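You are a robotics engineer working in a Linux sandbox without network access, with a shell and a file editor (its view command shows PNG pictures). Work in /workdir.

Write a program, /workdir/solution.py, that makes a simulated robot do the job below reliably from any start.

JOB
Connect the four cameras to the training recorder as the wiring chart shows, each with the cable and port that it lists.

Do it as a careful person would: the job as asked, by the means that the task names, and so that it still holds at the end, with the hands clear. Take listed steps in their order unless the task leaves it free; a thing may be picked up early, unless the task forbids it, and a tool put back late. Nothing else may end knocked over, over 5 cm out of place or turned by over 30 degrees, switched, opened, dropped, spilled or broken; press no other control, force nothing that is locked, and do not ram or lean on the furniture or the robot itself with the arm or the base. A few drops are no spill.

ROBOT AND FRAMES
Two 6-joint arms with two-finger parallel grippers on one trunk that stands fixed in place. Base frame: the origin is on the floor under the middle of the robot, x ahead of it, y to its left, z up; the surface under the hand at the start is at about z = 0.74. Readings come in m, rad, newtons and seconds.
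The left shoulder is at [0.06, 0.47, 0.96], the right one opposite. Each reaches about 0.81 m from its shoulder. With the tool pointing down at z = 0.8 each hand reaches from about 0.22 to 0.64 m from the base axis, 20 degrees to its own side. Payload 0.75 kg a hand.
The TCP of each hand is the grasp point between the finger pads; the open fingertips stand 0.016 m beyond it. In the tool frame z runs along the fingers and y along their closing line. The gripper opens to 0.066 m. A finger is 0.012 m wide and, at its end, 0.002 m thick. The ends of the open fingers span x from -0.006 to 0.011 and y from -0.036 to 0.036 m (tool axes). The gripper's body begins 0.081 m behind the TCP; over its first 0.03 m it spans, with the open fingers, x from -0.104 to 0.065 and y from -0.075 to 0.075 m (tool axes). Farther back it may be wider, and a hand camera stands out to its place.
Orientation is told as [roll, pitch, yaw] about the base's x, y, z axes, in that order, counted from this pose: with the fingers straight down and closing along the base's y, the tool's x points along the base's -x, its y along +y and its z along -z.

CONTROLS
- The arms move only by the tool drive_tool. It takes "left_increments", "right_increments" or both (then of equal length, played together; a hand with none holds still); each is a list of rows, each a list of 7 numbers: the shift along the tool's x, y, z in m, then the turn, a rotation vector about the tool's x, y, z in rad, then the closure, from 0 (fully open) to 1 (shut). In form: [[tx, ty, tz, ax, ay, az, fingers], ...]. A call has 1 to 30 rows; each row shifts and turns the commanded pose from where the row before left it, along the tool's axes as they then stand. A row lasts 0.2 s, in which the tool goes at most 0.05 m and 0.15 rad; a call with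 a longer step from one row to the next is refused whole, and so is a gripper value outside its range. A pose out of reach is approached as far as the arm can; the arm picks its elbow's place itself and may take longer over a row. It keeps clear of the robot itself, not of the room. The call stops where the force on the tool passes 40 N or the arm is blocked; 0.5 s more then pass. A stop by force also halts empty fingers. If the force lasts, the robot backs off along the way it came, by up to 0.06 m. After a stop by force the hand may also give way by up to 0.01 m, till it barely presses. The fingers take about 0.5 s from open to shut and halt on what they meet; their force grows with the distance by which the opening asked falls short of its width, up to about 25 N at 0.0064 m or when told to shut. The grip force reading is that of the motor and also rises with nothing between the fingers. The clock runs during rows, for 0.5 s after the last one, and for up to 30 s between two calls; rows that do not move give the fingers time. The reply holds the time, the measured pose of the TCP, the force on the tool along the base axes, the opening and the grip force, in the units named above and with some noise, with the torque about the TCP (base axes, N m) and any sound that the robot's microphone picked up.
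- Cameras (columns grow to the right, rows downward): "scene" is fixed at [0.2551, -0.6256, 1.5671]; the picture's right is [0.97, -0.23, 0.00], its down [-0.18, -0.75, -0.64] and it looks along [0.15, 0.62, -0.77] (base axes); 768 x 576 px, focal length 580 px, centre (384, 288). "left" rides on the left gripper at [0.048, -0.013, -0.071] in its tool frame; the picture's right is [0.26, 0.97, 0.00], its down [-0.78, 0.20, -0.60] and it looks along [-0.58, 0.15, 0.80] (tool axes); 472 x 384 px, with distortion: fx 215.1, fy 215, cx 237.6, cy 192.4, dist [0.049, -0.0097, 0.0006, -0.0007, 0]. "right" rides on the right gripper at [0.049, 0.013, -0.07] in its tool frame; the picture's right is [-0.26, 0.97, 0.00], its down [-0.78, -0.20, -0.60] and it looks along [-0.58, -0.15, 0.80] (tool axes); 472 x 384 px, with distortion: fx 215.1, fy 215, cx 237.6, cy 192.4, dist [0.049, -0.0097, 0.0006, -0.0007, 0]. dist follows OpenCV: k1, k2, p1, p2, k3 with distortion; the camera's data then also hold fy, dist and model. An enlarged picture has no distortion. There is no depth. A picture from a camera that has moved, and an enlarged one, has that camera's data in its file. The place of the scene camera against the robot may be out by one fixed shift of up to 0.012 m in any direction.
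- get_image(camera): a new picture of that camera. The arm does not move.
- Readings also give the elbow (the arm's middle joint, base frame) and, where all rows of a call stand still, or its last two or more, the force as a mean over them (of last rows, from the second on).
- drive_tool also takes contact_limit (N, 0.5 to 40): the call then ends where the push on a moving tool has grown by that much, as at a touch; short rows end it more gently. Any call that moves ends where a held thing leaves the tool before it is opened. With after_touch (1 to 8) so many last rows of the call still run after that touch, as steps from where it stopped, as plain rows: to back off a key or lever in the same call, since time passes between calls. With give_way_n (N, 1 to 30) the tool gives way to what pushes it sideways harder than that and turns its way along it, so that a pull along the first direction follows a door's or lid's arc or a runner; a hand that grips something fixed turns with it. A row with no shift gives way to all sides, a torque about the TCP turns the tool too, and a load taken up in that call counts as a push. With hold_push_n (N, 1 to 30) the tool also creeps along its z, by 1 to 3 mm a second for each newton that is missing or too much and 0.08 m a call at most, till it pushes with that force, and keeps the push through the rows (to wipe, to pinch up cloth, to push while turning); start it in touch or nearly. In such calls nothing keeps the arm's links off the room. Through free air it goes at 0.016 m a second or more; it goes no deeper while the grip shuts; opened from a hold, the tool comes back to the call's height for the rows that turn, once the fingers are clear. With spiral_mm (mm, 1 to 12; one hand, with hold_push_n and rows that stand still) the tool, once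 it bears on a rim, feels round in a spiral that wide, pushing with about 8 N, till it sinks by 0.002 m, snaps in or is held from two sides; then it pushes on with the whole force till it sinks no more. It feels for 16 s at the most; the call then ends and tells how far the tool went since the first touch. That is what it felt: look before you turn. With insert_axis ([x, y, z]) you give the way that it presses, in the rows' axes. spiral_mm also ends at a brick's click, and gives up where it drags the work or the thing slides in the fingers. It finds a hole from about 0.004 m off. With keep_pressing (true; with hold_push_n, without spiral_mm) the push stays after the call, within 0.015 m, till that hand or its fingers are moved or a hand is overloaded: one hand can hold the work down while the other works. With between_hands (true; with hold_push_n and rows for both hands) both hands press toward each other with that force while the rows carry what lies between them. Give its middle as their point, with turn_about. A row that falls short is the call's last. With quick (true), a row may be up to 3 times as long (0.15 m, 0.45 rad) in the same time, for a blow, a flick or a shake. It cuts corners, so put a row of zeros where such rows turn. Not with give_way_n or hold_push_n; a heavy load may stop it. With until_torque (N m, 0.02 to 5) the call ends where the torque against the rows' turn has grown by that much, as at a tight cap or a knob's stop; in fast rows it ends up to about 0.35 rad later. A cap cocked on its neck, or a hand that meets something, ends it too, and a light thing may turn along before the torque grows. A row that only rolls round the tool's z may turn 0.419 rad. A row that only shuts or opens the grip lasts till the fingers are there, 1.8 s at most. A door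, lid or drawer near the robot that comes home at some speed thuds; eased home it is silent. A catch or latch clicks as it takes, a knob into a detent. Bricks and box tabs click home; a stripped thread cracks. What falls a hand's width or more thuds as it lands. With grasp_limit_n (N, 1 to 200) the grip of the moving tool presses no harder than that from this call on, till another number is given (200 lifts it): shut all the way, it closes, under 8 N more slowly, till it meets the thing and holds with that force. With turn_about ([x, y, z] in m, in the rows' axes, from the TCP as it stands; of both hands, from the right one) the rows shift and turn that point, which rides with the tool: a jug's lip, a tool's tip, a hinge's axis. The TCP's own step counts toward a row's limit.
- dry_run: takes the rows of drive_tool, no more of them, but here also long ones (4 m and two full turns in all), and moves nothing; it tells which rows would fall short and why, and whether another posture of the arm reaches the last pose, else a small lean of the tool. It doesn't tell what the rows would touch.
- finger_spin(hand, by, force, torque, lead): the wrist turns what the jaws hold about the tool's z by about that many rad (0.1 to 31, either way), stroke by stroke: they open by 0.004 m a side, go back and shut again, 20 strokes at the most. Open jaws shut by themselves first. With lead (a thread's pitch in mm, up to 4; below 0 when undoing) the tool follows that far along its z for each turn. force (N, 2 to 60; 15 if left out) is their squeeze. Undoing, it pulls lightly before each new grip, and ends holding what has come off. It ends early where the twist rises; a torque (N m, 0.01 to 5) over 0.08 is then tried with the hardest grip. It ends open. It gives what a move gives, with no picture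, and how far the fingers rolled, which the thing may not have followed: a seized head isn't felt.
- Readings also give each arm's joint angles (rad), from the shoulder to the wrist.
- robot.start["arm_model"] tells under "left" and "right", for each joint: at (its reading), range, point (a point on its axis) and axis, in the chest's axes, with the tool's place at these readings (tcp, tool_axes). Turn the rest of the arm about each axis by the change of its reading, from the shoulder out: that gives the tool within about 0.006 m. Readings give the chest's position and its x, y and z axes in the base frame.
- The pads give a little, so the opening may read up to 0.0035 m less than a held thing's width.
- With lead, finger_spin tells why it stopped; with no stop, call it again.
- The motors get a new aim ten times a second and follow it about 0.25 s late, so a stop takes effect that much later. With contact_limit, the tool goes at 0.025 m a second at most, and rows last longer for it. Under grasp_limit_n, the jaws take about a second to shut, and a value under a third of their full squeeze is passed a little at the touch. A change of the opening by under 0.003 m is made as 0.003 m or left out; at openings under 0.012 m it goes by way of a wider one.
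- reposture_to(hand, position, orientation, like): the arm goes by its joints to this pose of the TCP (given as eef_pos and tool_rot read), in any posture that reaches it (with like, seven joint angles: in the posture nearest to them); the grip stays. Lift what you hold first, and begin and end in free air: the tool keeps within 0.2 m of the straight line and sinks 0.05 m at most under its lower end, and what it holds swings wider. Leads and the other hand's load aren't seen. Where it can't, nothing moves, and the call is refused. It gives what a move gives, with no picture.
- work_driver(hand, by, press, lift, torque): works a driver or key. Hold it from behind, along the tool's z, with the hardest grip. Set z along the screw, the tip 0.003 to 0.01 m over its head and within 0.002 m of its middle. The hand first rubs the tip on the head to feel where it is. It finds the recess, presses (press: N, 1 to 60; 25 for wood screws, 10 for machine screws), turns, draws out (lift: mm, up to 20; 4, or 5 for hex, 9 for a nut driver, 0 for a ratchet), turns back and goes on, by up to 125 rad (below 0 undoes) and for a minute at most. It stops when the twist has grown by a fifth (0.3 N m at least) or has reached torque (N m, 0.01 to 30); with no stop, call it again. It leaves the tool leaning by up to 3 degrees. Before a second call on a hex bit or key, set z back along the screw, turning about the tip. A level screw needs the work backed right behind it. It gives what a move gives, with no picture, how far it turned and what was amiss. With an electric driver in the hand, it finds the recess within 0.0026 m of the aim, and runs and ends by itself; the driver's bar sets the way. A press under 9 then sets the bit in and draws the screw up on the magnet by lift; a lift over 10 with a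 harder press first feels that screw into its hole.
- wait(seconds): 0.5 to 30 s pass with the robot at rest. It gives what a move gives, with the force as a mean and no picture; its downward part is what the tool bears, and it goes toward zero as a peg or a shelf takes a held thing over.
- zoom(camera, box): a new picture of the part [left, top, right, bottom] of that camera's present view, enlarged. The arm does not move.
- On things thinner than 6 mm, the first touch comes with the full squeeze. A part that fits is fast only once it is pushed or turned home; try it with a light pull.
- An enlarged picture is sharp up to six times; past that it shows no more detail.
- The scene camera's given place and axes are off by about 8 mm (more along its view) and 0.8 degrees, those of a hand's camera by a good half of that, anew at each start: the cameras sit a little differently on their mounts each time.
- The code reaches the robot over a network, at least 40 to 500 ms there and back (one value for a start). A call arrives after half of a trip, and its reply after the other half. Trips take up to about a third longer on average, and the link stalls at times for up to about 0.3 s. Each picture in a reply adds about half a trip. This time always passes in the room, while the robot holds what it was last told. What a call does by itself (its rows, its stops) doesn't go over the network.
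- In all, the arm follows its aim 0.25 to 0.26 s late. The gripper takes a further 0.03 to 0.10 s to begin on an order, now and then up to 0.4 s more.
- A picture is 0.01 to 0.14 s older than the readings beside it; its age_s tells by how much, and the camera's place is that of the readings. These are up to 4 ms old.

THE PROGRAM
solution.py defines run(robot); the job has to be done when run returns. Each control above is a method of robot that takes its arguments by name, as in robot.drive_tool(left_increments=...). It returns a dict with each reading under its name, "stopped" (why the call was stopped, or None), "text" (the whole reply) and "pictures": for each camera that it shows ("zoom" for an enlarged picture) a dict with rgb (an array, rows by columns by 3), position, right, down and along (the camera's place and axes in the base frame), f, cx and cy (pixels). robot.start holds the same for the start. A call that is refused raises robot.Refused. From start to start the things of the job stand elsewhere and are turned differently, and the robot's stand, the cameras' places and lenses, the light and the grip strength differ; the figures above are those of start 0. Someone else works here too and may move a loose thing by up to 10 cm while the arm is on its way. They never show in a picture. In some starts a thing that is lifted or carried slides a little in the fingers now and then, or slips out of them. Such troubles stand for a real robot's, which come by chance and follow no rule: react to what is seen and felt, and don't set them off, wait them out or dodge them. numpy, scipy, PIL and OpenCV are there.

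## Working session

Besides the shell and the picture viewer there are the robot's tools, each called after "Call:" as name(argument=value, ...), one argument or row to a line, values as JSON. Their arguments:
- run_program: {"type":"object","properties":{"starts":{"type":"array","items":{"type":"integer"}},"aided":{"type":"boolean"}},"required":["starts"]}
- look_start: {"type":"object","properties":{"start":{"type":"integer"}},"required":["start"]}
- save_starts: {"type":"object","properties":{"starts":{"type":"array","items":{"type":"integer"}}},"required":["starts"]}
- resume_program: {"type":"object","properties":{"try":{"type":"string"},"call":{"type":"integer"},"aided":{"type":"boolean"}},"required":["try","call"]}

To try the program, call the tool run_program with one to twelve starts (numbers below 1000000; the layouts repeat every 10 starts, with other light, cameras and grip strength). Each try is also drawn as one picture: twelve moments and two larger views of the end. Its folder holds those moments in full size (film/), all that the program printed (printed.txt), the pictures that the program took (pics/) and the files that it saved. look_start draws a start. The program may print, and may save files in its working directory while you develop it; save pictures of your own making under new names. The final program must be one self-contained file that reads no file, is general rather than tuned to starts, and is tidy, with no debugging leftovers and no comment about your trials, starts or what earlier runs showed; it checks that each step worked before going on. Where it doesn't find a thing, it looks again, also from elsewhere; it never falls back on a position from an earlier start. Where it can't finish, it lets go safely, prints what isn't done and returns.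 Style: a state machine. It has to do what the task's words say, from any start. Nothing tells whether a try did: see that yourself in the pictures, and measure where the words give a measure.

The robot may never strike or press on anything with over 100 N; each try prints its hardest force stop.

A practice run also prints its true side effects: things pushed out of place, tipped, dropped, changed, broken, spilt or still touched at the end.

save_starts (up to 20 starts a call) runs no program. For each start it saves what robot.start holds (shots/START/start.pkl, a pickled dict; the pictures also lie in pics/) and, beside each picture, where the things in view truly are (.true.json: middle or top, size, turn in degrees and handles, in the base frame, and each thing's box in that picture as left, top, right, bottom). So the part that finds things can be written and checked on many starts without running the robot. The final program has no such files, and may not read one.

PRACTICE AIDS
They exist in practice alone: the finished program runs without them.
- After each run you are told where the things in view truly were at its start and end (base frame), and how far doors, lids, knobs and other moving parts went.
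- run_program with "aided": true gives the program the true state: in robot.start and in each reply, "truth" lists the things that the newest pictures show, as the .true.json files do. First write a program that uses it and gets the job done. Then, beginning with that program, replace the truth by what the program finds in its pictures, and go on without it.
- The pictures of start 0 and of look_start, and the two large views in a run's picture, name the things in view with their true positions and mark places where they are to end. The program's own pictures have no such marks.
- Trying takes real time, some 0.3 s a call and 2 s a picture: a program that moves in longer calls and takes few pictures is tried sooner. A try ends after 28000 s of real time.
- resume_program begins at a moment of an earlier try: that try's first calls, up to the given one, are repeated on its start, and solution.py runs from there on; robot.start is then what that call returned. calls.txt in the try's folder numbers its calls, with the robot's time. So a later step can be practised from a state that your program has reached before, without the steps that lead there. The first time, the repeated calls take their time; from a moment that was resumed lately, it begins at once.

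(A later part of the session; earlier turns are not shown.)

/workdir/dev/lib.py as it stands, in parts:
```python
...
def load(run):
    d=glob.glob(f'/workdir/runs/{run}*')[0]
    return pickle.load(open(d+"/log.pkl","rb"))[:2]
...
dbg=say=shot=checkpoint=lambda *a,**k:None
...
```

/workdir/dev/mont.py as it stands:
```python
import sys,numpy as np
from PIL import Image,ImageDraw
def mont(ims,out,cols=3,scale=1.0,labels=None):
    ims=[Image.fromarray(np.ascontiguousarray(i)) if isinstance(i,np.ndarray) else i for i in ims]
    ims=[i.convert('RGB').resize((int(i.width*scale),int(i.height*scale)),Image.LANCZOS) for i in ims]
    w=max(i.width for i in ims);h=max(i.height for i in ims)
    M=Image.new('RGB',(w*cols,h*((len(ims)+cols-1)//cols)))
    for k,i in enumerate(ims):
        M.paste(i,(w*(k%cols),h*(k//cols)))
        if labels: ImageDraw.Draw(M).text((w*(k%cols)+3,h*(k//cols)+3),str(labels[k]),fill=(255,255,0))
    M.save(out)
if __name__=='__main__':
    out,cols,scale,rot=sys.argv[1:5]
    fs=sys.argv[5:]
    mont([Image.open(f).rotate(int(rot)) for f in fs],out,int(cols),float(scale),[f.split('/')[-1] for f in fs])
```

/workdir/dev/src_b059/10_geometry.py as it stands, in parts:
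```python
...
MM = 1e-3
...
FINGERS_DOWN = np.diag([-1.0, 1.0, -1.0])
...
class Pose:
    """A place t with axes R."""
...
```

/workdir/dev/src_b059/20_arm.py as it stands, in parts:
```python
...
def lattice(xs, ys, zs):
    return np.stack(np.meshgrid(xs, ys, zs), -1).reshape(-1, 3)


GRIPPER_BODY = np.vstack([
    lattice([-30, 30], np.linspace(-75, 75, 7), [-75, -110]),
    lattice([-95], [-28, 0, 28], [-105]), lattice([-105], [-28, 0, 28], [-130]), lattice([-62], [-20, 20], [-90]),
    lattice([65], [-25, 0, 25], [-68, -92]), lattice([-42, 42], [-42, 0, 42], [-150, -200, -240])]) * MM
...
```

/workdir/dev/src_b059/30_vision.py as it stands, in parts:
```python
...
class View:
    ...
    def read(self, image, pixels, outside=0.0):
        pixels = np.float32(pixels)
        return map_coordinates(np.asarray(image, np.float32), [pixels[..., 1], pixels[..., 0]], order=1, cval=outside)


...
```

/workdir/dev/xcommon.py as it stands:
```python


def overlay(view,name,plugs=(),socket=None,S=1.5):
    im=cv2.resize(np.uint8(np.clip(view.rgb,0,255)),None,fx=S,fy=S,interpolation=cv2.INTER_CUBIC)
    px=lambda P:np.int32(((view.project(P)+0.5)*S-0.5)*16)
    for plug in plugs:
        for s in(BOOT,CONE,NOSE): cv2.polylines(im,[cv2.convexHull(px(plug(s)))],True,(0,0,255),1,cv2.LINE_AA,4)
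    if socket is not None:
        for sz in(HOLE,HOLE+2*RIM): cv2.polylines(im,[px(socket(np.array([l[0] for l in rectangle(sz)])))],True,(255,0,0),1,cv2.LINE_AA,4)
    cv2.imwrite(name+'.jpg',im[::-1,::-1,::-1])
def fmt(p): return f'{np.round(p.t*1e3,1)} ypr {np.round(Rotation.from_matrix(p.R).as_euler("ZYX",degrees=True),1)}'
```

```bash
cd /workdir; cat > /tmp/t.py <<'E'
exec(open('/workdir/dev/lib.py').read())
np.set_printoptions(precision=3,suppress=True,linewidth=200)
import re
def fing(w): return np.vstack([lattice([-2 - 0.331 * up, 8 + 0.209 * up], [-w - 0.43 * up, w + 0.43 * up], [16 - up]) * MM for up in range(0, 57, 7)])
def gap(G): return np.maximum(np.maximum(G[:,0]-0.165,G[:,2]-0.89),0.76-G[:,2]).min()*1e3
rows=[];ok=[]
for d in sorted(glob.glob('/workdir/runs/0[56]*')):
    if not os.path.exists(d+'/log.pkl'): continue
    L=open(d+'/dbg.txt').read()
    if '-- calibrate' not in L: continue
    start,log,_=pickle.load(open(d+'/log.pkl','rb'))
    sh={int(m[1]):m[2] for m in re.finditer(r'\[(\d+)\]\s+\[text\] (.*(?:short|reach).*)',L)}
    aim={}
    for i,e in enumerate(log,1):
        if e[0]!='drive_tool': continue
        s=[k for k in e[2] if 'incr' in k][0].split('_')[0]; o=e[3]
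        p=Pose(o[s+'_eef_pos'],Rotation.from_euler('xyz',o[s+'_tool_rot']).as_matrix()@FINGERS_DOWN)
        if p.t[0]>0.3: continue
        w=o[s+'_width']*500+1.8
        r=(d[-12:],i,p.t,*np.round([gap(p(fing(35))),gap(p(fing(w))),gap(p(GRIPPER_BODY))],0),o[s+'_width'])
        if i in sh: rows.append(r+(re.findall(r'short by [^)]*',sh[i])[:1],))
        else: ok.append(r)
pickle.dump((rows,ok),open('/tmp/short.pkl','wb'))
last=None
for r in rows:
    if last is None or np.linalg.norm(r[2]-last[2])>0.004: print(*r)
    last=r
print()
for r in sorted(ok,key=lambda r:r[3])[:22]: print(*r)
E
python3 /tmp/t.py | cut -c1-150
```

```text
050_start142 377 [ 0.216 -0.139  0.82 ] 13.0 13.0 32.0 0.066 ['short by 0.01 m and 0.035 rad']
050_start142 384 [ 0.214 -0.102  0.828] 11.0 11.0 37.0 0.066 ['short by 0.01 m and 0.087 rad']
050_start142 391 [ 0.212 -0.089  0.83 ] 9.0 9.0 41.0 0.066 ['short by 0.01 m and 0.105 rad']
050_start147 418 [0.254 0.193 0.763] 30.0 51.0 15.0 0.0246 ['short by 0.009 m and 0.017 rad']
050_start153 463 [0.255 0.033 0.777] 32.0 51.0 17.0 0.0285 ['short by 0.004 m and 0.017 rad']
051_start143 394 [ 0.21  -0.083  0.829] 8.0 8.0 42.0 0.066 ['short by 0.021 m and 0.07 rad']
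055_start173 441 [ 0.213 -0.072  0.828] 10.0 10.0 41.0 0.0661 ['short by 0.019 m and 0.052 rad']
055_start179 819 [ 0.212 -0.07   0.789] 15.0 23.0 33.0 0.0401 ['short by 0.006 m and 0.0 rad']
059_start181 1348 [0.219 0.206 0.819] 15.0 15.0 31.0 0.066 ['short by 0.008 m and 0.035 rad']
059_start181 1355 [0.219 0.227 0.813] 15.0 15.0 26.0 0.066 ['short by 0.011 m and 0.052 rad']
059_start181 1407 [0.213 0.189 0.777] 15.0 19.0 25.0 0.0534 ['short by 0.011 m and 0.0 rad']
059_start183 468 [ 0.211 -0.132  0.819] 13.0 13.0 23.0 0.0658 ['short by 0.007 m and 0.017 rad']
059_start183 475 [ 0.212 -0.112  0.825] 14.0 14.0 27.0 0.0658 ['short by 0.022 m and 0.105 rad']
059_start183 489 [ 0.206 -0.131  0.806] 13.0 22.0 20.0 0.0199 ['short by 0.013 m and 0.087 rad']
059_start183 519 [ 0.208 -0.131  0.816] 13.0 13.0 21.0 0.0661 ['short by 0.006 m and 0.0 rad']
059_start183 547 [ 0.212 -0.141  0.829] 9.0 10.0 45.0 0.0658 ['short by 0.016 m and 0.052 rad']
059_start183 575 [ 0.208 -0.128  0.818] 13.0 14.0 22.0 0.0661 ['short by 0.009 m and 0.017 rad']
059_start193 413 [ 0.213 -0.092  0.83 ] 10.0 10.0 42.0 0.0659 ['short by 0.019 m and 0.035 rad']
059_start193 422 [ 0.208 -0.059  0.829] 5.0 5.0 40.0 0.0659 ['short by 0.016 m and 0.0 rad']
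060_start200 416 [ 0.214 -0.053  0.775] 14.0 22.0 19.0 0.0468 ['short by 0.009 m and 0.0 rad']
060_start206 453 [0.206 0.073 0.781] 12.0 21.0 30.0 0.0334 ['short by 0.01 m and 0.017 rad']
060_start206 468 [0.206 0.073 0.775] 12.0 20.0 31.0 0.0334 ['short by 0.003 m and 0.017 rad']
060_start209 306 [0.219 0.216 0.818] 15.0 15.0 29.0 0.0657 ['short by 0.008 m and 0.035 rad']
060_start209 442 [0.217 0.239 0.781] 16.0 21.0 27.0 0.0528 ['short by 0.003 m and 0.0 rad']
060_start209 454 [0.216 0.239 0.777] 16.0 21.0 26.0 0.0513 ['short by 0.011 m and 0.0 rad']
060_start219 269 [0.219 0.23  0.814] 15.0 16.0 28.0 0.0661 ['short by 0.02 m and 0.122 rad']
060_start219 284 [0.207 0.254 0.834] 3.0 4.0 37.0 0.0661 ['short by 0.013 m and 0.07 rad']
060_start219 299 [0.217 0.275 0.831] 14.0 14.0 44.0 0.0661 ['short by 0.011 m and 0.07 rad']

060_start219 285 [0.203 0.255 0.849] -1.0 -1.0 47.0 0.0661
051_start143 395 [ 0.206 -0.083  0.84 ] 4.0 4.0 42.0 0.066
059_start193 423 [ 0.208 -0.06   0.845] 5.0 5.0 43.0 0.0659
059_start193 414 [ 0.209 -0.09   0.842] 6.0 6.0 40.0 0.0659
050_start142 392 [ 0.21  -0.09   0.847] 7.0 8.0 45.0 0.066
055_start173 442 [ 0.211 -0.07   0.84 ] 8.0 8.0 48.0 0.0661
050_start142 378 [ 0.214 -0.139  0.83 ] 10.0 10.0 41.0 0.066
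050_start142 385 [ 0.213 -0.103  0.845] 10.0 10.0 40.0 0.066
060_start200 417 [ 0.211 -0.056  0.789] 10.0 22.0 16.0 0.0348
060_start206 469 [0.204 0.076 0.784] 10.0 18.0 29.0 0.0334
060_start219 270 [0.214 0.233 0.826] 10.0 10.0 39.0 0.0661
055_start179 781 [ 0.219 -0.066  0.762] 11.0 31.0 7.0 0.0224
059_start183 548 [ 0.213 -0.141  0.847] 11.0 11.0 46.0 0.0661
060_start206 454 [0.205 0.072 0.808] 11.0 19.0 27.0 0.0334
060_start209 307 [0.215 0.219 0.832] 11.0 12.0 44.0 0.0657
055_start179 782 [ 0.221 -0.068  0.774] 12.0 32.0 8.0 0.0236
055_start179 820 [ 0.209 -0.071  0.804] 12.0 20.0 30.0 0.0401
059_start181 1468 [0.21  0.188 0.793] 12.0 23.0 22.0 0.033
060_start219 286 [0.216 0.256 0.872] 12.0 12.0 60.0 0.0661
055_start179 780 [ 0.222 -0.067  0.761] 13.0 38.0 9.0 0.0116
059_start181 367 [ 0.191 -0.021  0.771] 13.0 14.0 18.0 0.027
059_start181 368 [ 0.191 -0.021  0.77 ] 13.0 14.0 18.0 0.027
```

```bash
cd /workdir && wc -l src/*.py && ls dev && cat dev/build.sh dev/cap.py dev/ed.py
```

```text
    97 src/10_geometry.py
   240 src/20_arm.py
   146 src/30_vision.py
   350 src/40_models.py
   234 src/50_hand.py
   355 src/55_plan.py
   687 src/60_job.py
  2109 total
a1.py
a10.py
a11.py
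a12.py
a13.py
a14.py
a15.py
a16.py
a17.py
a18.py
a19.py
a2.py
a20.py
a21.py
a22.py
a23.py
a3.py
a4.py
a5.py
a6.py
a7.py
a8.py
a9.py
b1.py
b2.py
b3.py
b4.py
b5.py
b6.py
ba.py
ba2.py
brief.py
build.sh
bylayout.py
c1.py
c10.py
c11.py
c2.py
c3.py
c4.py
c5.py
c6.py
c7.py
c8.py
c9.py
cap.py
ch1.py
ch2.py
ch3.py
doubts.py
e1.py
e10.py
e11.py
e12.py
e13.py
e14.py
e15.py
e16.py
e17.py
e18.py
e19.py
e2.py
e20.py
e3.py
e4.py
e5.py
e6.py
e7.py
e7head.py
e8.py
e9.py
ed.py
ev.sh
explib.py
g1.py
he.py
jd.py
jl.py
k1.py
kin.py
lib.py
logwrap.py
mont.py
only.py
order.py
p1.py
p2.py
p3.py
p4.py
peek.py
pics.sh
plot.py
res.py
rolls.py
solution_030.py
src_b045
src_b050
src_b055
src_b058
src_b059
src_ctx11a
src_ctx2
src_ctx3
src_ctx4
src_ctx5
src_ctx6
src_ctx7
src_ctx8
src_ctx9
src_handover
story.py
story0.py
t1.py
t2.py
tidyx.py
top.py
tugs.py
undef.py
vis0.py
xcommon.py
xe.py
#!/bin/bash
# usage: build.sh [extra-files...]   (RESUME="('022_start0',120)" in the environment to resume)
cd /workdir; cat src/[1-6]*.py dev/xcommon.py "$@" dev/logwrap.py > solution.py
[ -n "$RESUME" ] && echo "RESUME=$RESUME" >> solution.py
python3 -m py_compile solution.py
python3 dev/undef.py
TIME_CAP=1400
import os,re
_m=re.search(r'start(\d+)',os.getcwd()); VARIANT=(int(_m[1])//1000 if _m else 0)
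def sub(f,a,b,n=1):
    f='/workdir/src/'+f
    s=open(f).read(); assert s.count(a)>=1,(f,a)
    if n==1: assert s.count(a)==1,(f,a,s.count(a))
    open(f,'w').write(s.replace(a,b))
def cut(f,a,b,new):
    f='/workdir/src/'+f
    s=open(f).read(); assert s.count(a)==1,(f,a,s.count(a)); i=s.index(a); j=s.index(b,i+1) if b else len(s)
    open(f,'w').write(s[:i]+new+s[j:])
A,V,M,H,P,J='20_arm.py','30_vision.py','40_models.py','50_hand.py','55_plan.py','60_job.py'
```

```bash
cd /workdir && cat src/55_plan.py
```

```text
# ---------------------------------------------------------------- choosing what to take, and how

SEATED_DEPTH = NOSE_LENGTH
HOVER = 0.11
TAILS = (1, 3, 5, 7, 9, 12, 15, 18, 22, 26)


class Grip:
    """A way to pinch a lying plug or cable: the fingers tilted along it, skewed across it and rolled
    about it. Shutting them squares it up."""

    def __init__(self, tilt, skew=0, roll=0, best_tilt=25):
        self.tilt, self.roll, self.square = tilt, roll * DEG, skew == 0 and roll == 0
        self.R = turn(Z * skew * DEG) @ turn(X * roll * DEG) @ turn(-Y * tilt * DEG) @ FINGERS_DOWN
        self.span = BOOT_WIDTH / np.cos(skew * DEG) + 10 * MM * abs(np.tan(skew * DEG))
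        self.cost = abs(tilt - best_tilt) / 12 + (abs(skew) / 18) ** 1.3 + (abs(roll) / 20) ** 1.3
        self.tool = self.placed(self.span + 10 * MM)
        self.held = self.tool.inverse if self.square else Grip(tilt).held
        self.name = (tilt, skew, roll)  #D

    def cost_at(self, roll):
        """What the grip costs on a plug that is rolled so far, or on a cable (None).
        Fingers far askew would jam on a plug's edges, and pass over a cable."""
        if roll is None:
            return self.cost + 6 * (abs(self.roll) > 20 * DEG)
        askew = abs(wrap(4 * (roll - self.roll))) / 4
        return self.cost + (askew / (14 * DEG)) ** 1.3 + 3 * (abs(half_wrap(roll - self.roll)) > 45 * DEG) + 20 * (askew > 24 * DEG)

    def placed(self, opening, back=0.0, roll=0.0):
        """The tool, its fingertips just over the bench, in the frame that the plug would have if it were not rolled."""
        tips = np.vstack([finger_corners(side, opening, 0)[:4] for side in (1, -1)]) @ self.R.T
        height, closing = 1.2 * MM - BOOT_HEIGHT / 2 - tips[:, 2].min(), self.R[:, 1]
        middle = BOOT_MIDDLE - X * back - tips.mean(0)
        middle += closing * closing[2] * (rise_for(roll) - height - tips[:, 2].mean()) / (1 - closing[2] ** 2)
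        return Pose([middle[0], middle[1], height], self.R)

    def fitted(self, view, others, plug):
        """The opening and the place along the plug that keep the fingertips clearest of other things:
        the share of their way that is covered, the opening, and how far back from the boot's middle."""
        ways = []
        for margin, back in product((12 * MM, 9 * MM, 6 * MM), (0, 3 * MM, 6 * MM, -3 * MM * (self.tilt > 22))):
            opening = self.span + margin
            sweep = lattice(np.linspace(-6.5, 6.5, 7) * MM, np.linspace(-1, 1, 25) * (opening / 2 + 3.5 * MM), [0]) @ self.R.T
            covered = view.read(others, view.project(plug(sweep * [1, 1, 0] + BOOT_MIDDLE - [back, 0, 2 * MM]))).mean()
            ways.append((covered + 3 * abs(back) - 3 * margin, covered, opening, back))
        return min(ways)[1:]


PLUG_GRIPS = [Grip(tilt, skew, roll) for tilt, skew, roll in product(
    (25, 32, 40, 21, 17, 8, -5, -20, -35), (0, 15, -15, 30, -30, 42, -42, 54, -54), (0, 9, -9, 17, -17, 26, -26, 35, -35, 44, -44, 53, -53, 62, -62))
    if abs(tilt) + abs(roll) < 68]
CABLE_GRIPS = [Grip(*angles, 8) for angles in product((8, 25, -12, -30), (0, 25, -25), (0, 12, -12, 24, -24, 36, -36))]


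def backed(tool, distance):
    return tool @ Pose(-Z * distance)


def at_socket(socket_pose, held, depth, aside=0.0, up=0.0):
    """The tool's pose that puts the held plug's tip that deep into a socket."""
    return socket_pose @ Pose([depth - NOSE_LENGTH, aside, up]) @ held.inverse


def insertion_cost(hand, socket, held, spare=0.0):
    """How awkward it is to plug in with the plug held so; infinite where the hand cannot."""
    home, before = (at_socket(socket.pose, held, depth) for depth in (SEATED_DEPTH, -0.04))
    if not (hand.can(home, spare / 2, spare) and hand.can(before, spare, spare)):
        return np.inf
    stretch = np.linalg.norm(home(-Z * WRIST_TO_TCP) - hand.chain.shoulder)
    return (100 * max(0, stretch - 0.545) + 12 * max(0, 0.25 - hand.posture(before)[4])
            + 2 * socket.setbacks[hand.side])


def inserters(socket, hands):
    """The hands and square grips that serve for a socket, with how much worse each is than the best."""
    costs = {(hand, grip): grip.cost + insertion_cost(hand, socket, grip.held, 2 * MM)
             + sum(3 * np.isinf(insertion_cost(hand, socket, grip.held @ pitched(slip))) for slip in (-3 * DEG, 3 * DEG))
             for hand in hands for grip in PLUG_GRIPS if grip.square}
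    return {way: cost - min(costs.values()) for way, cost in costs.items() if cost < np.inf}


def can_take(hand, plug, grip, spare=4 * MM):
    return ((plug @ grip.tool)(GRIPPER_BODY)[:, 2].min() > TABLE_Z + 8 * MM
            and all(hand.can(backed(plug @ grip.tool, distance), 3 * MM + spare, spare) for distance in (0, 0.04, HOVER)))


def other_things(view, cable, plug):
    """Where the picture shows cables, other than the plug (or the stretch of cable) at that pose."""
    own = grow(view.mask(*(plug(solid) for solid in (BOOT, CONE, NOSE, STUB))), 1 + 0.7 * MM * view.scale(plug.t))
    return np.float32(view.coloured & ~(own & grow(cable.pixels(view), 2)))


class Sighting:
    """A cable's loose end, with the trail behind it and how doubtful it is: the pose of its plug or, where that
    is hidden, of the last that shows of the cable. mate is the cable's other plug, if that shows too,
    and leash how far the end may go from a seated one."""

    def __init__(self, cable, pose, trail, doubt, hidden=False):
        self.cable, self.pose, self.trail, self.doubt = cable, pose, trail, doubt
        self.hidden, self.mate, self.leash = hidden, None, 0.45


def on_bench(view, point):
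    """Where on the bench a point above it seems to lie."""
    return view.hit(view.project(point), Z * LYING_Z, Z)


def vivid(view, chosen, least=VIVID):
    """Those of the chosen pixels that are of a strong colour, less the thin fringes where two colours meet."""
    return cv2.morphologyEx(np.uint8(chosen & (view.saturation > least) & ~view.fingers), cv2.MORPH_OPEN, np.ones((3, 3)))


def bench_points(view, chosen):
    """The points on the bench behind those of the chosen pixels that are vivid."""
    return view.hit(np.argwhere(vivid(view, chosen)[::3, ::3])[:, ::-1] * 3, Z * LYING_Z, Z)


def loose_plugs(views, cable, devices, expected=None):
    """The cable's loose plugs that the last of the pictures shows; seated ones and mirror images are left out."""
    view, sightings = views[-1], []
    plugs = find_plugs(view, cable)
    if expected:
        plugs.append(best_heading(view, plug_evidence(view, cable), expected(BOOT_MIDDLE),
                                  expected.heading + np.arange(-12, 13, 4) * DEG, 0.015))
    seated = [on_bench(view, seat(way * BOOT_MIDDLE)) for seat in cable.seats for way in (1, -1)]
    for score, pose in plugs:
        middle = pose(BOOT_MIDDLE)
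        apart = 0.008 + 0.035 * np.linalg.norm(middle - view.camera.t)
        if clearance(devices, middle[None]) < 0 or any(np.linalg.norm(middle - seat) < apart for seat in seated):
            continue
        fit = fit_plug(view, cable, pose, 3 * MM, 0)
        if fit.share > 0.4:
            trail = max((trace_cable(seen, plug_evidence(seen, cable), pose, 28) for seen in views), key=len)
            doubt = 8 * max(0, 0.85 - score) + 10 * max(0, 0.8 - fit.share)
            doubt *= 1 + 3 * sum(np.linalg.norm(place - pose.t) < 0.06 for place in cable.mirages)
            sightings.append(Sighting(cable, pose, trail, doubt))
    sightings.sort(key=lambda sighting: sighting.doubt)
    sightings = [sighting for k, sighting in enumerate(sightings) if all(
        np.linalg.norm(sighting.pose(BOOT_MIDDLE) - other.pose(BOOT_MIDDLE)) > 12 * MM for other in sightings[:k])]
    sightings = sightings[:len(cable.open_sockets)]
    if len(sightings) == 2:
        sightings[0].mate, sightings[1].mate = sightings[1].pose, sightings[0].pose
    return sightings


def cable_trails(view, cable):
    """Trails along all that shows of a cable, in both directions."""
    evidence, points = plug_evidence(view, cable), bench_points(view, cable.pixels(view))
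    trails = [trace_cable(view, evidence, level(point, heading * DEG) @ Pose(-CONE_END), 65)
              for point in points[::len(points) // 10 + 1] for heading in range(0, 360, 60)]
    return sorted((trail for trail in trails if len(trail) > 8), key=len, reverse=True)


def course(points):
    """Poses a centimetre apart along a row of points, facing the way to the first."""
    lengths = np.r_[0, np.cumsum(np.linalg.norm(np.diff(points, axis=0), axis=1))]
    points = np.transpose([np.interp(np.arange(0, lengths[-1], 0.01), lengths, axis) for axis in points.T])
    ahead = -gaussian_filter1d(points, 1.2, axis=0, order=1, mode='nearest')
    return [level(point, np.arctan2(way[1], way[0])) for point, way in zip(points, ahead)]


def hidden_ends(views, cable):
    """The places where the cable ends or passes out of sight, first the one farthest along it from its seated plug.
    Short gaps, where it runs under something, are bridged."""
    points = np.vstack([bench_points(view, cable.pixels(view)) for view in views])
    points = np.unique(np.round(points[np.linalg.norm(points[:, :2], axis=1) < 0.8] / (5 * MM)), axis=0) * 5 * MM
    if len(points) < 20:
        return []
    tree, ends = cKDTree(points), []
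    links = minimum_spanning_tree(tree.sparse_distance_matrix(tree, 0.06)).maximum(tree.sparse_distance_matrix(tree, 0.013))
    seats = [on_bench(view, seat(CONE_END)) for seat in cable.seats for view in views]
    known = list(tree.query(seats or [np.median(points, 0)])[1])
    from_seat = dijkstra(links, False, known, min_only=True) if seats else np.ones(len(points))
    for doubt in (3, 9 if seats else 3):
        lengths, before, _ = dijkstra(links, False, known, True, min_only=True)
        path = [np.nan_to_num(lengths, posinf=0).argmax()]
        while before[path[-1]] >= 0 and from_seat[path[-1]] > 0.1:
            path.append(before[path[-1]])
        known += path
        if lengths[path[0]] - lengths[path[-1]] > 0.05:
            end, *back = course(points[path])
            ends.append(Sighting(cable, end, back[2:], doubt, hidden=True))
            ends[-1].leash = min(ends[-1].leash, from_seat[path[0]] - 0.03)
    return ends


def crossings(view, cables):
    """The pairs of an upper and a lower cable that cross; the upper one cuts the lower one's picture in pieces."""
    pairs = set()
    for upper, lower in permutations(cables, 2):
        count, labels = cv2.connectedComponents(vivid(view, lower.pixels(view)))
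        pieces, above = [np.argwhere(labels == k) for k in range(1, count)], grow(upper.pixels(view), 2)
        for one, other in combinations([piece for piece in pieces if len(piece) > 40], 2):
            gaps, nearest = cKDTree(one).query(other)
            row, column = (other[gaps.argmin()] + one[nearest[gaps.argmin()]]) // 2
            point = view.hit([column, row], Z * LYING_Z, Z)
            if gaps.min() < 0.055 * view.scale(point) and above[row, column]:
                dbg('over', upper.name, lower.name, np.round(point[:2], 3), round(gaps.min()))  #D
                pairs.add((upper, lower))
    return pairs


def in_turn(views, cables):
    """The sockets in the order in which to serve them. A cable begins with the socket on the side where it lies.
    Those that stay on their side are made fast first, and at both ends if they are hooked into one that is
    drawn across the bench; but one that merely lies under such a cable waits for it."""
    pairs = set().union(*(crossings(view, cables) for view in views))
    sides = {cable: np.median(np.vstack([np.zeros(3)] + [bench_points(view, cable.pixels(view)) for view in views])[:, 1])
             for cable in cables}
    for cable in cables:
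        cable.sockets.sort(key=lambda socket: -sides[cable] * socket.pose.t[1] if socket.pose else np.inf)
    drawn = sorted((cable for cable in cables if cable.sockets[0].framed), key=lambda cable: abs(sides[cable]))
    staying = [cable for cable in cables if cable not in drawn]
    order = [cable.sockets[0] for cable in staying if all((other, cable) not in pairs or (cable, other) in pairs for other in drawn)]
    if VARIANT == 1: order += [socket.cable.sockets[1] for socket in order]  #D
    for cable in drawn:
        order += [socket for other in staying if (other, cable) in pairs for socket in other.sockets] + cable.sockets
        order += [other.sockets[0] for other in staying if (cable, other) in pairs]
    dbg('sides', {cable.name: round(side, 3) for cable, side in sides.items()})  #D
    return list(dict.fromkeys(order + [cable.sockets[1] for cable in staying]))


def standing_plug(view, socket):
    """The pose of the cable's plug if the picture shows it standing in the socket, all the way or not; else None."""
    if not view.inside(view.project(socket.pose(BOOT))).all():
        return None
    own = socket.cable.pixels(view)
    others = view.fingers | grow(view.coloured & ~own, 1)
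    fit = max((fit_edges(view, plug_model(socket.cable, others, False), socket.pose @ Pose(-X * gap * MM),
                         [5 * MM, 2 * MM, 0.7 * MM, 0.02, 0.02, 0.04], (10, 7, 5, 3, 2, 2)) for gap in (0, 5, 10)),
              key=lambda fit: fit.count)
    boot = view.mask(fit.pose(BOOT)) & ~others
    dbg('shows', socket.name, round(own[boot].mean(), 2), boot.sum(), fit.count, round(fit.share, 2), np.round(socket.pose.inverse(fit.pose.t) / MM, 1))  #D
    return fit.pose if fit.share > 0.6 and boot.sum() > 500 and own[boot].mean() > 0.7 else None


def leaning_point(view, cable):
    """Where the cable shows against the face of the stand, or None."""
    pixels = np.argwhere(vivid(view, cable.pixels(view), 1.2 * VIVID))[:, ::-1]
    points = view.hit(pixels[view.ray(pixels)[:, 0] < 0], STAND_FOOT, X)
    points = points[(np.abs(points - STAND_FOOT - Z * 0.033) < [1, 0.45, 0.034]).all(1)]
    dbg('lean', cable.name, len(points), np.round(points.max(0), 3) if len(points) else '')  #D
    return np.median(points, 0) if len(points) > 15 else None


def leg_pinches(view, cable, hand, apex):
    """The ways to pinch a leg of the cable's loop a little before its apex, as (cost, spot, grip)."""
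    spots = [pose @ Pose(-BOOT_MIDDLE) for trail in cable_trails(view, cable)[:4] for pose in trail[2:-2]
             if np.linalg.norm(pose.t - apex) < 0.17]
    grips = sorted((grip for grip in CABLE_GRIPS if not grip.roll), key=lambda grip: grip.cost)
    return [(grip.cost + 30 * grip.fitted(view, other_things(view, cable, spot), spot)[0] + 3 * abs(spot.R[1, 0])
             + 50 * abs(spot(BOOT_MIDDLE)[0] - STAND_X - 0.075)
             + sum(2 * (np.linalg.norm(place - spot.t) < 0.04) for place, _ in cable.tried), spot, grip)
            for spot in spots for grip in islice((grip for grip in grips if can_take(hand, spot, grip)), 1)]


class Pick:
    """A plan to take a plug for a socket: by its boot, or by its cable so many centimetres behind it (tail).
    final is the grip with which the same hand plugs it in; without one the plug is only moved to a better place."""

    def __init__(self, sighting, socket, hand, grip, spot, tail, cost, final=None):
        self.socket, self.hand, self.grip, self.spot, self.tail, self.final = socket, hand, grip, spot, tail, final
        self.sighting, self.regrips_left = sighting, 2
        self.plug, self.cable, self.trail = sighting.pose, sighting.cable, [] if tail else sighting.trail
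        self.origin, self.hover = self.plug.t, backed(spot @ grip.tool, HOVER)
        self.doubt = sighting.doubt + sum(1.5 + 4 * (way in (tail, None)) for place, way in self.cable.tried
                                          if np.linalg.norm(place - self.origin) < 0.03)
        self.cost = cost + self.doubt + (tail and 4 + tail / 4) + (0 if final else 3 + 2 * len(self.cable.laid))
        self.cost += sum(socket.setbacks.values()) + 12 * np.linalg.norm(socket.pose.t - self.origin)
        self.cost += 0 if socket.begun else 45 + 20 * socket.turn
        other, = (s for s in self.cable.sockets if s is not socket)
        if sighting.mate and other.pose:
            mate_on_left = self.plug.inverse(sighting.mate.t)[1] > 0
            self.cost += 8 * (mate_on_left != (other.pose.t[1] > socket.pose.t[1]))


def plan_picks(sighting, hands, views):
    """All ways to go on with a loose end toward its cable's next socket."""
    spots = {tail: sighting.trail[tail] @ Pose(-BOOT_MIDDLE) for tail in TAILS if tail < len(sighting.trail) - 1}
    socket = sighting.cable.open_sockets[0]
    ways, picks = inserters(socket, hands), []
    for tail, spot in (spots if sighting.hidden else {0: sighting.pose, **spots}).items():
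        view = max(views, key=lambda view: view.scale(spot.t) * (view.read(view.fingers, view.project(spot(BOOT)), 1).max() < 1))
        others, roll = other_things(view, sighting.cable, spot), None if tail else sighting.cable.roll
        grips = sorted(CABLE_GRIPS if tail else PLUG_GRIPS, key=lambda grip: grip.cost_at(roll))[:250]
        for hand in hands if ways else ():
            for grip in islice((grip for grip in grips if can_take(hand, spot, grip)), 1 if tail else 14):
                cost = grip.cost_at(roll) + 30 * grip.fitted(view, others, spot)[0]
                cost += sighting.hidden * 80 * max(0, spot.t[0] - socket.pose.t[0] + 0.1)
                picks.append(Pick(sighting, socket, hand, grip, spot, tail, cost))
                finals = {square: more - square.cost if square.tilt == grip.tilt else more + 2
                          for (inserter, square), more in ways.items() if inserter is hand}
                if finals and not tail and abs(half_wrap(roll - grip.roll)) < 45 * DEG:
                    final = min(finals, key=finals.get)
                    picks.append(Pick(sighting, socket, hand, grip, spot, tail, cost + finals[final], final))
    return picks


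def next_takers(pick, hands):
    """The hands that serve well for the pick's socket, with the grips in which they would take the plug.
    A twisted cable rolls its plug back the same way wherever that is laid."""
    return [(hand, min((grip for grip in PLUG_GRIPS if grip.tilt == square.tilt), key=lambda grip: grip.cost_at(pick.cable.roll)))
            for (hand, square), cost in inserters(pick.socket, hands).items() if cost < 1.2]


def room_around(pick, views):
    """A function that tells how far other cables, and the seated end of its own, stay from the plug at some place."""
    points = [np.zeros(3)] + [bench_points(view, ~pick.cable.pixels(view)) for view in views]
    for view, seat in product(views, pick.cable.seats):
        own = bench_points(view, pick.cable.pixels(view))
        points.append(own[np.linalg.norm(own - seat.t, axis=1) < 0.12])
    others, plug = cKDTree(np.vstack(points)), lattice([-0.025, -0.01, 0.01], [0], [0])
    return lambda place: others.query(place(plug))[0].min()


def overreach(pick, place):
    """The cost of taking what is held so far from its cable's seated end that it might pull on that."""
    back = pick.tail * 0.01
    return sum(100 * max(0, np.linalg.norm(place(-X * back) - seat.t) - max(pick.sighting.leash - back, np.linalg.norm(pick.spot.t - seat.t)))
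               for seat in pick.cable.seats)


def resting_places(pick, views):
    """Places to leave the plug at, each with its cost: best clear, on the way to its socket, and with the cable
    drawn out straight behind it. Turning the plug the wrong way round would curl the cable up."""
    def cost(place):
        pull, shift = place(-X * 0.05) - anchor, np.linalg.norm(place.t - pick.plug.t)
        curl = abs(place.heading - chord - wrap(np.arctan2(pull[1], pull[0]) - chord)) / (40 * DEG)
        return (10 * abs(shift - 0.05) + 6 * np.linalg.norm(place.t - pick.socket.pose.t)
                + (30 + 60 * abs(pick.cable.roll)) * max(0, 0.12 - np.linalg.norm(pull)) + 120 * max(0, 0.04 - room(place)) + curl * min(curl, 3)
                + overreach(pick, place) + sum(40 * max(0, 0.08 - np.linalg.norm(place.t - earlier)) for earlier in pick.cable.laid))

    trail = [pick.plug @ Pose(CONE_END)] + pick.trail[1:14]
    anchor, room = trail[-1](-X * 0.01 * (14 - len(trail))), room_around(pick, views)
    way = np.unwrap([pose.heading for pose in trail])[-1]
    chord = way + wrap(np.arctan2(*(pick.plug.t - anchor)[1::-1]) - way)
    places = [level([x, y, LYING_Z], heading * DEG) for x, y, heading in lattice(
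        np.arange(0.27, 0.46, 0.02), np.arange(-0.36, 0.37, 0.02), np.arange(-120, 121, 15))]
    return [(cost(place), place) for place in places]


def nearby_places(pick, views):
    """Places to press the plug on the bench at, each with its cost: best just clear, and near where it lay."""
    room, shifts = room_around(pick, views), np.arange(-0.15, 0.151, 0.015)
    places = [(20 * np.hypot(x, y) + abs(angle) / 40, level(np.r_[pick.plug.t[:2] + [x, y], LYING_Z], pick.plug.heading + angle * DEG))
              for x, y, angle in lattice(shifts, shifts, np.arange(-90, 91, 15))]
    return [(cost + 400 * max(0, 0.018 - room(place)), place) for cost, place in places]


def can_leave(hand, held, place, takers):
    """Whether the hand can set the plug down there, and one of the takers, if any are named, can have it."""
    tool = place @ held.inverse
    return (clearance(hand.obstacles, place(np.array([NOSE_TIP, CONE_END]) + Z * 0.025)) > 0.03
            and all(hand.can(tool.shifted(Z * z), 0.012, 4 * MM) for z in (0, 0.06))
            and (not takers or any(can_take(taker, place, grip, 0.012) for taker, grip in takers)))
```

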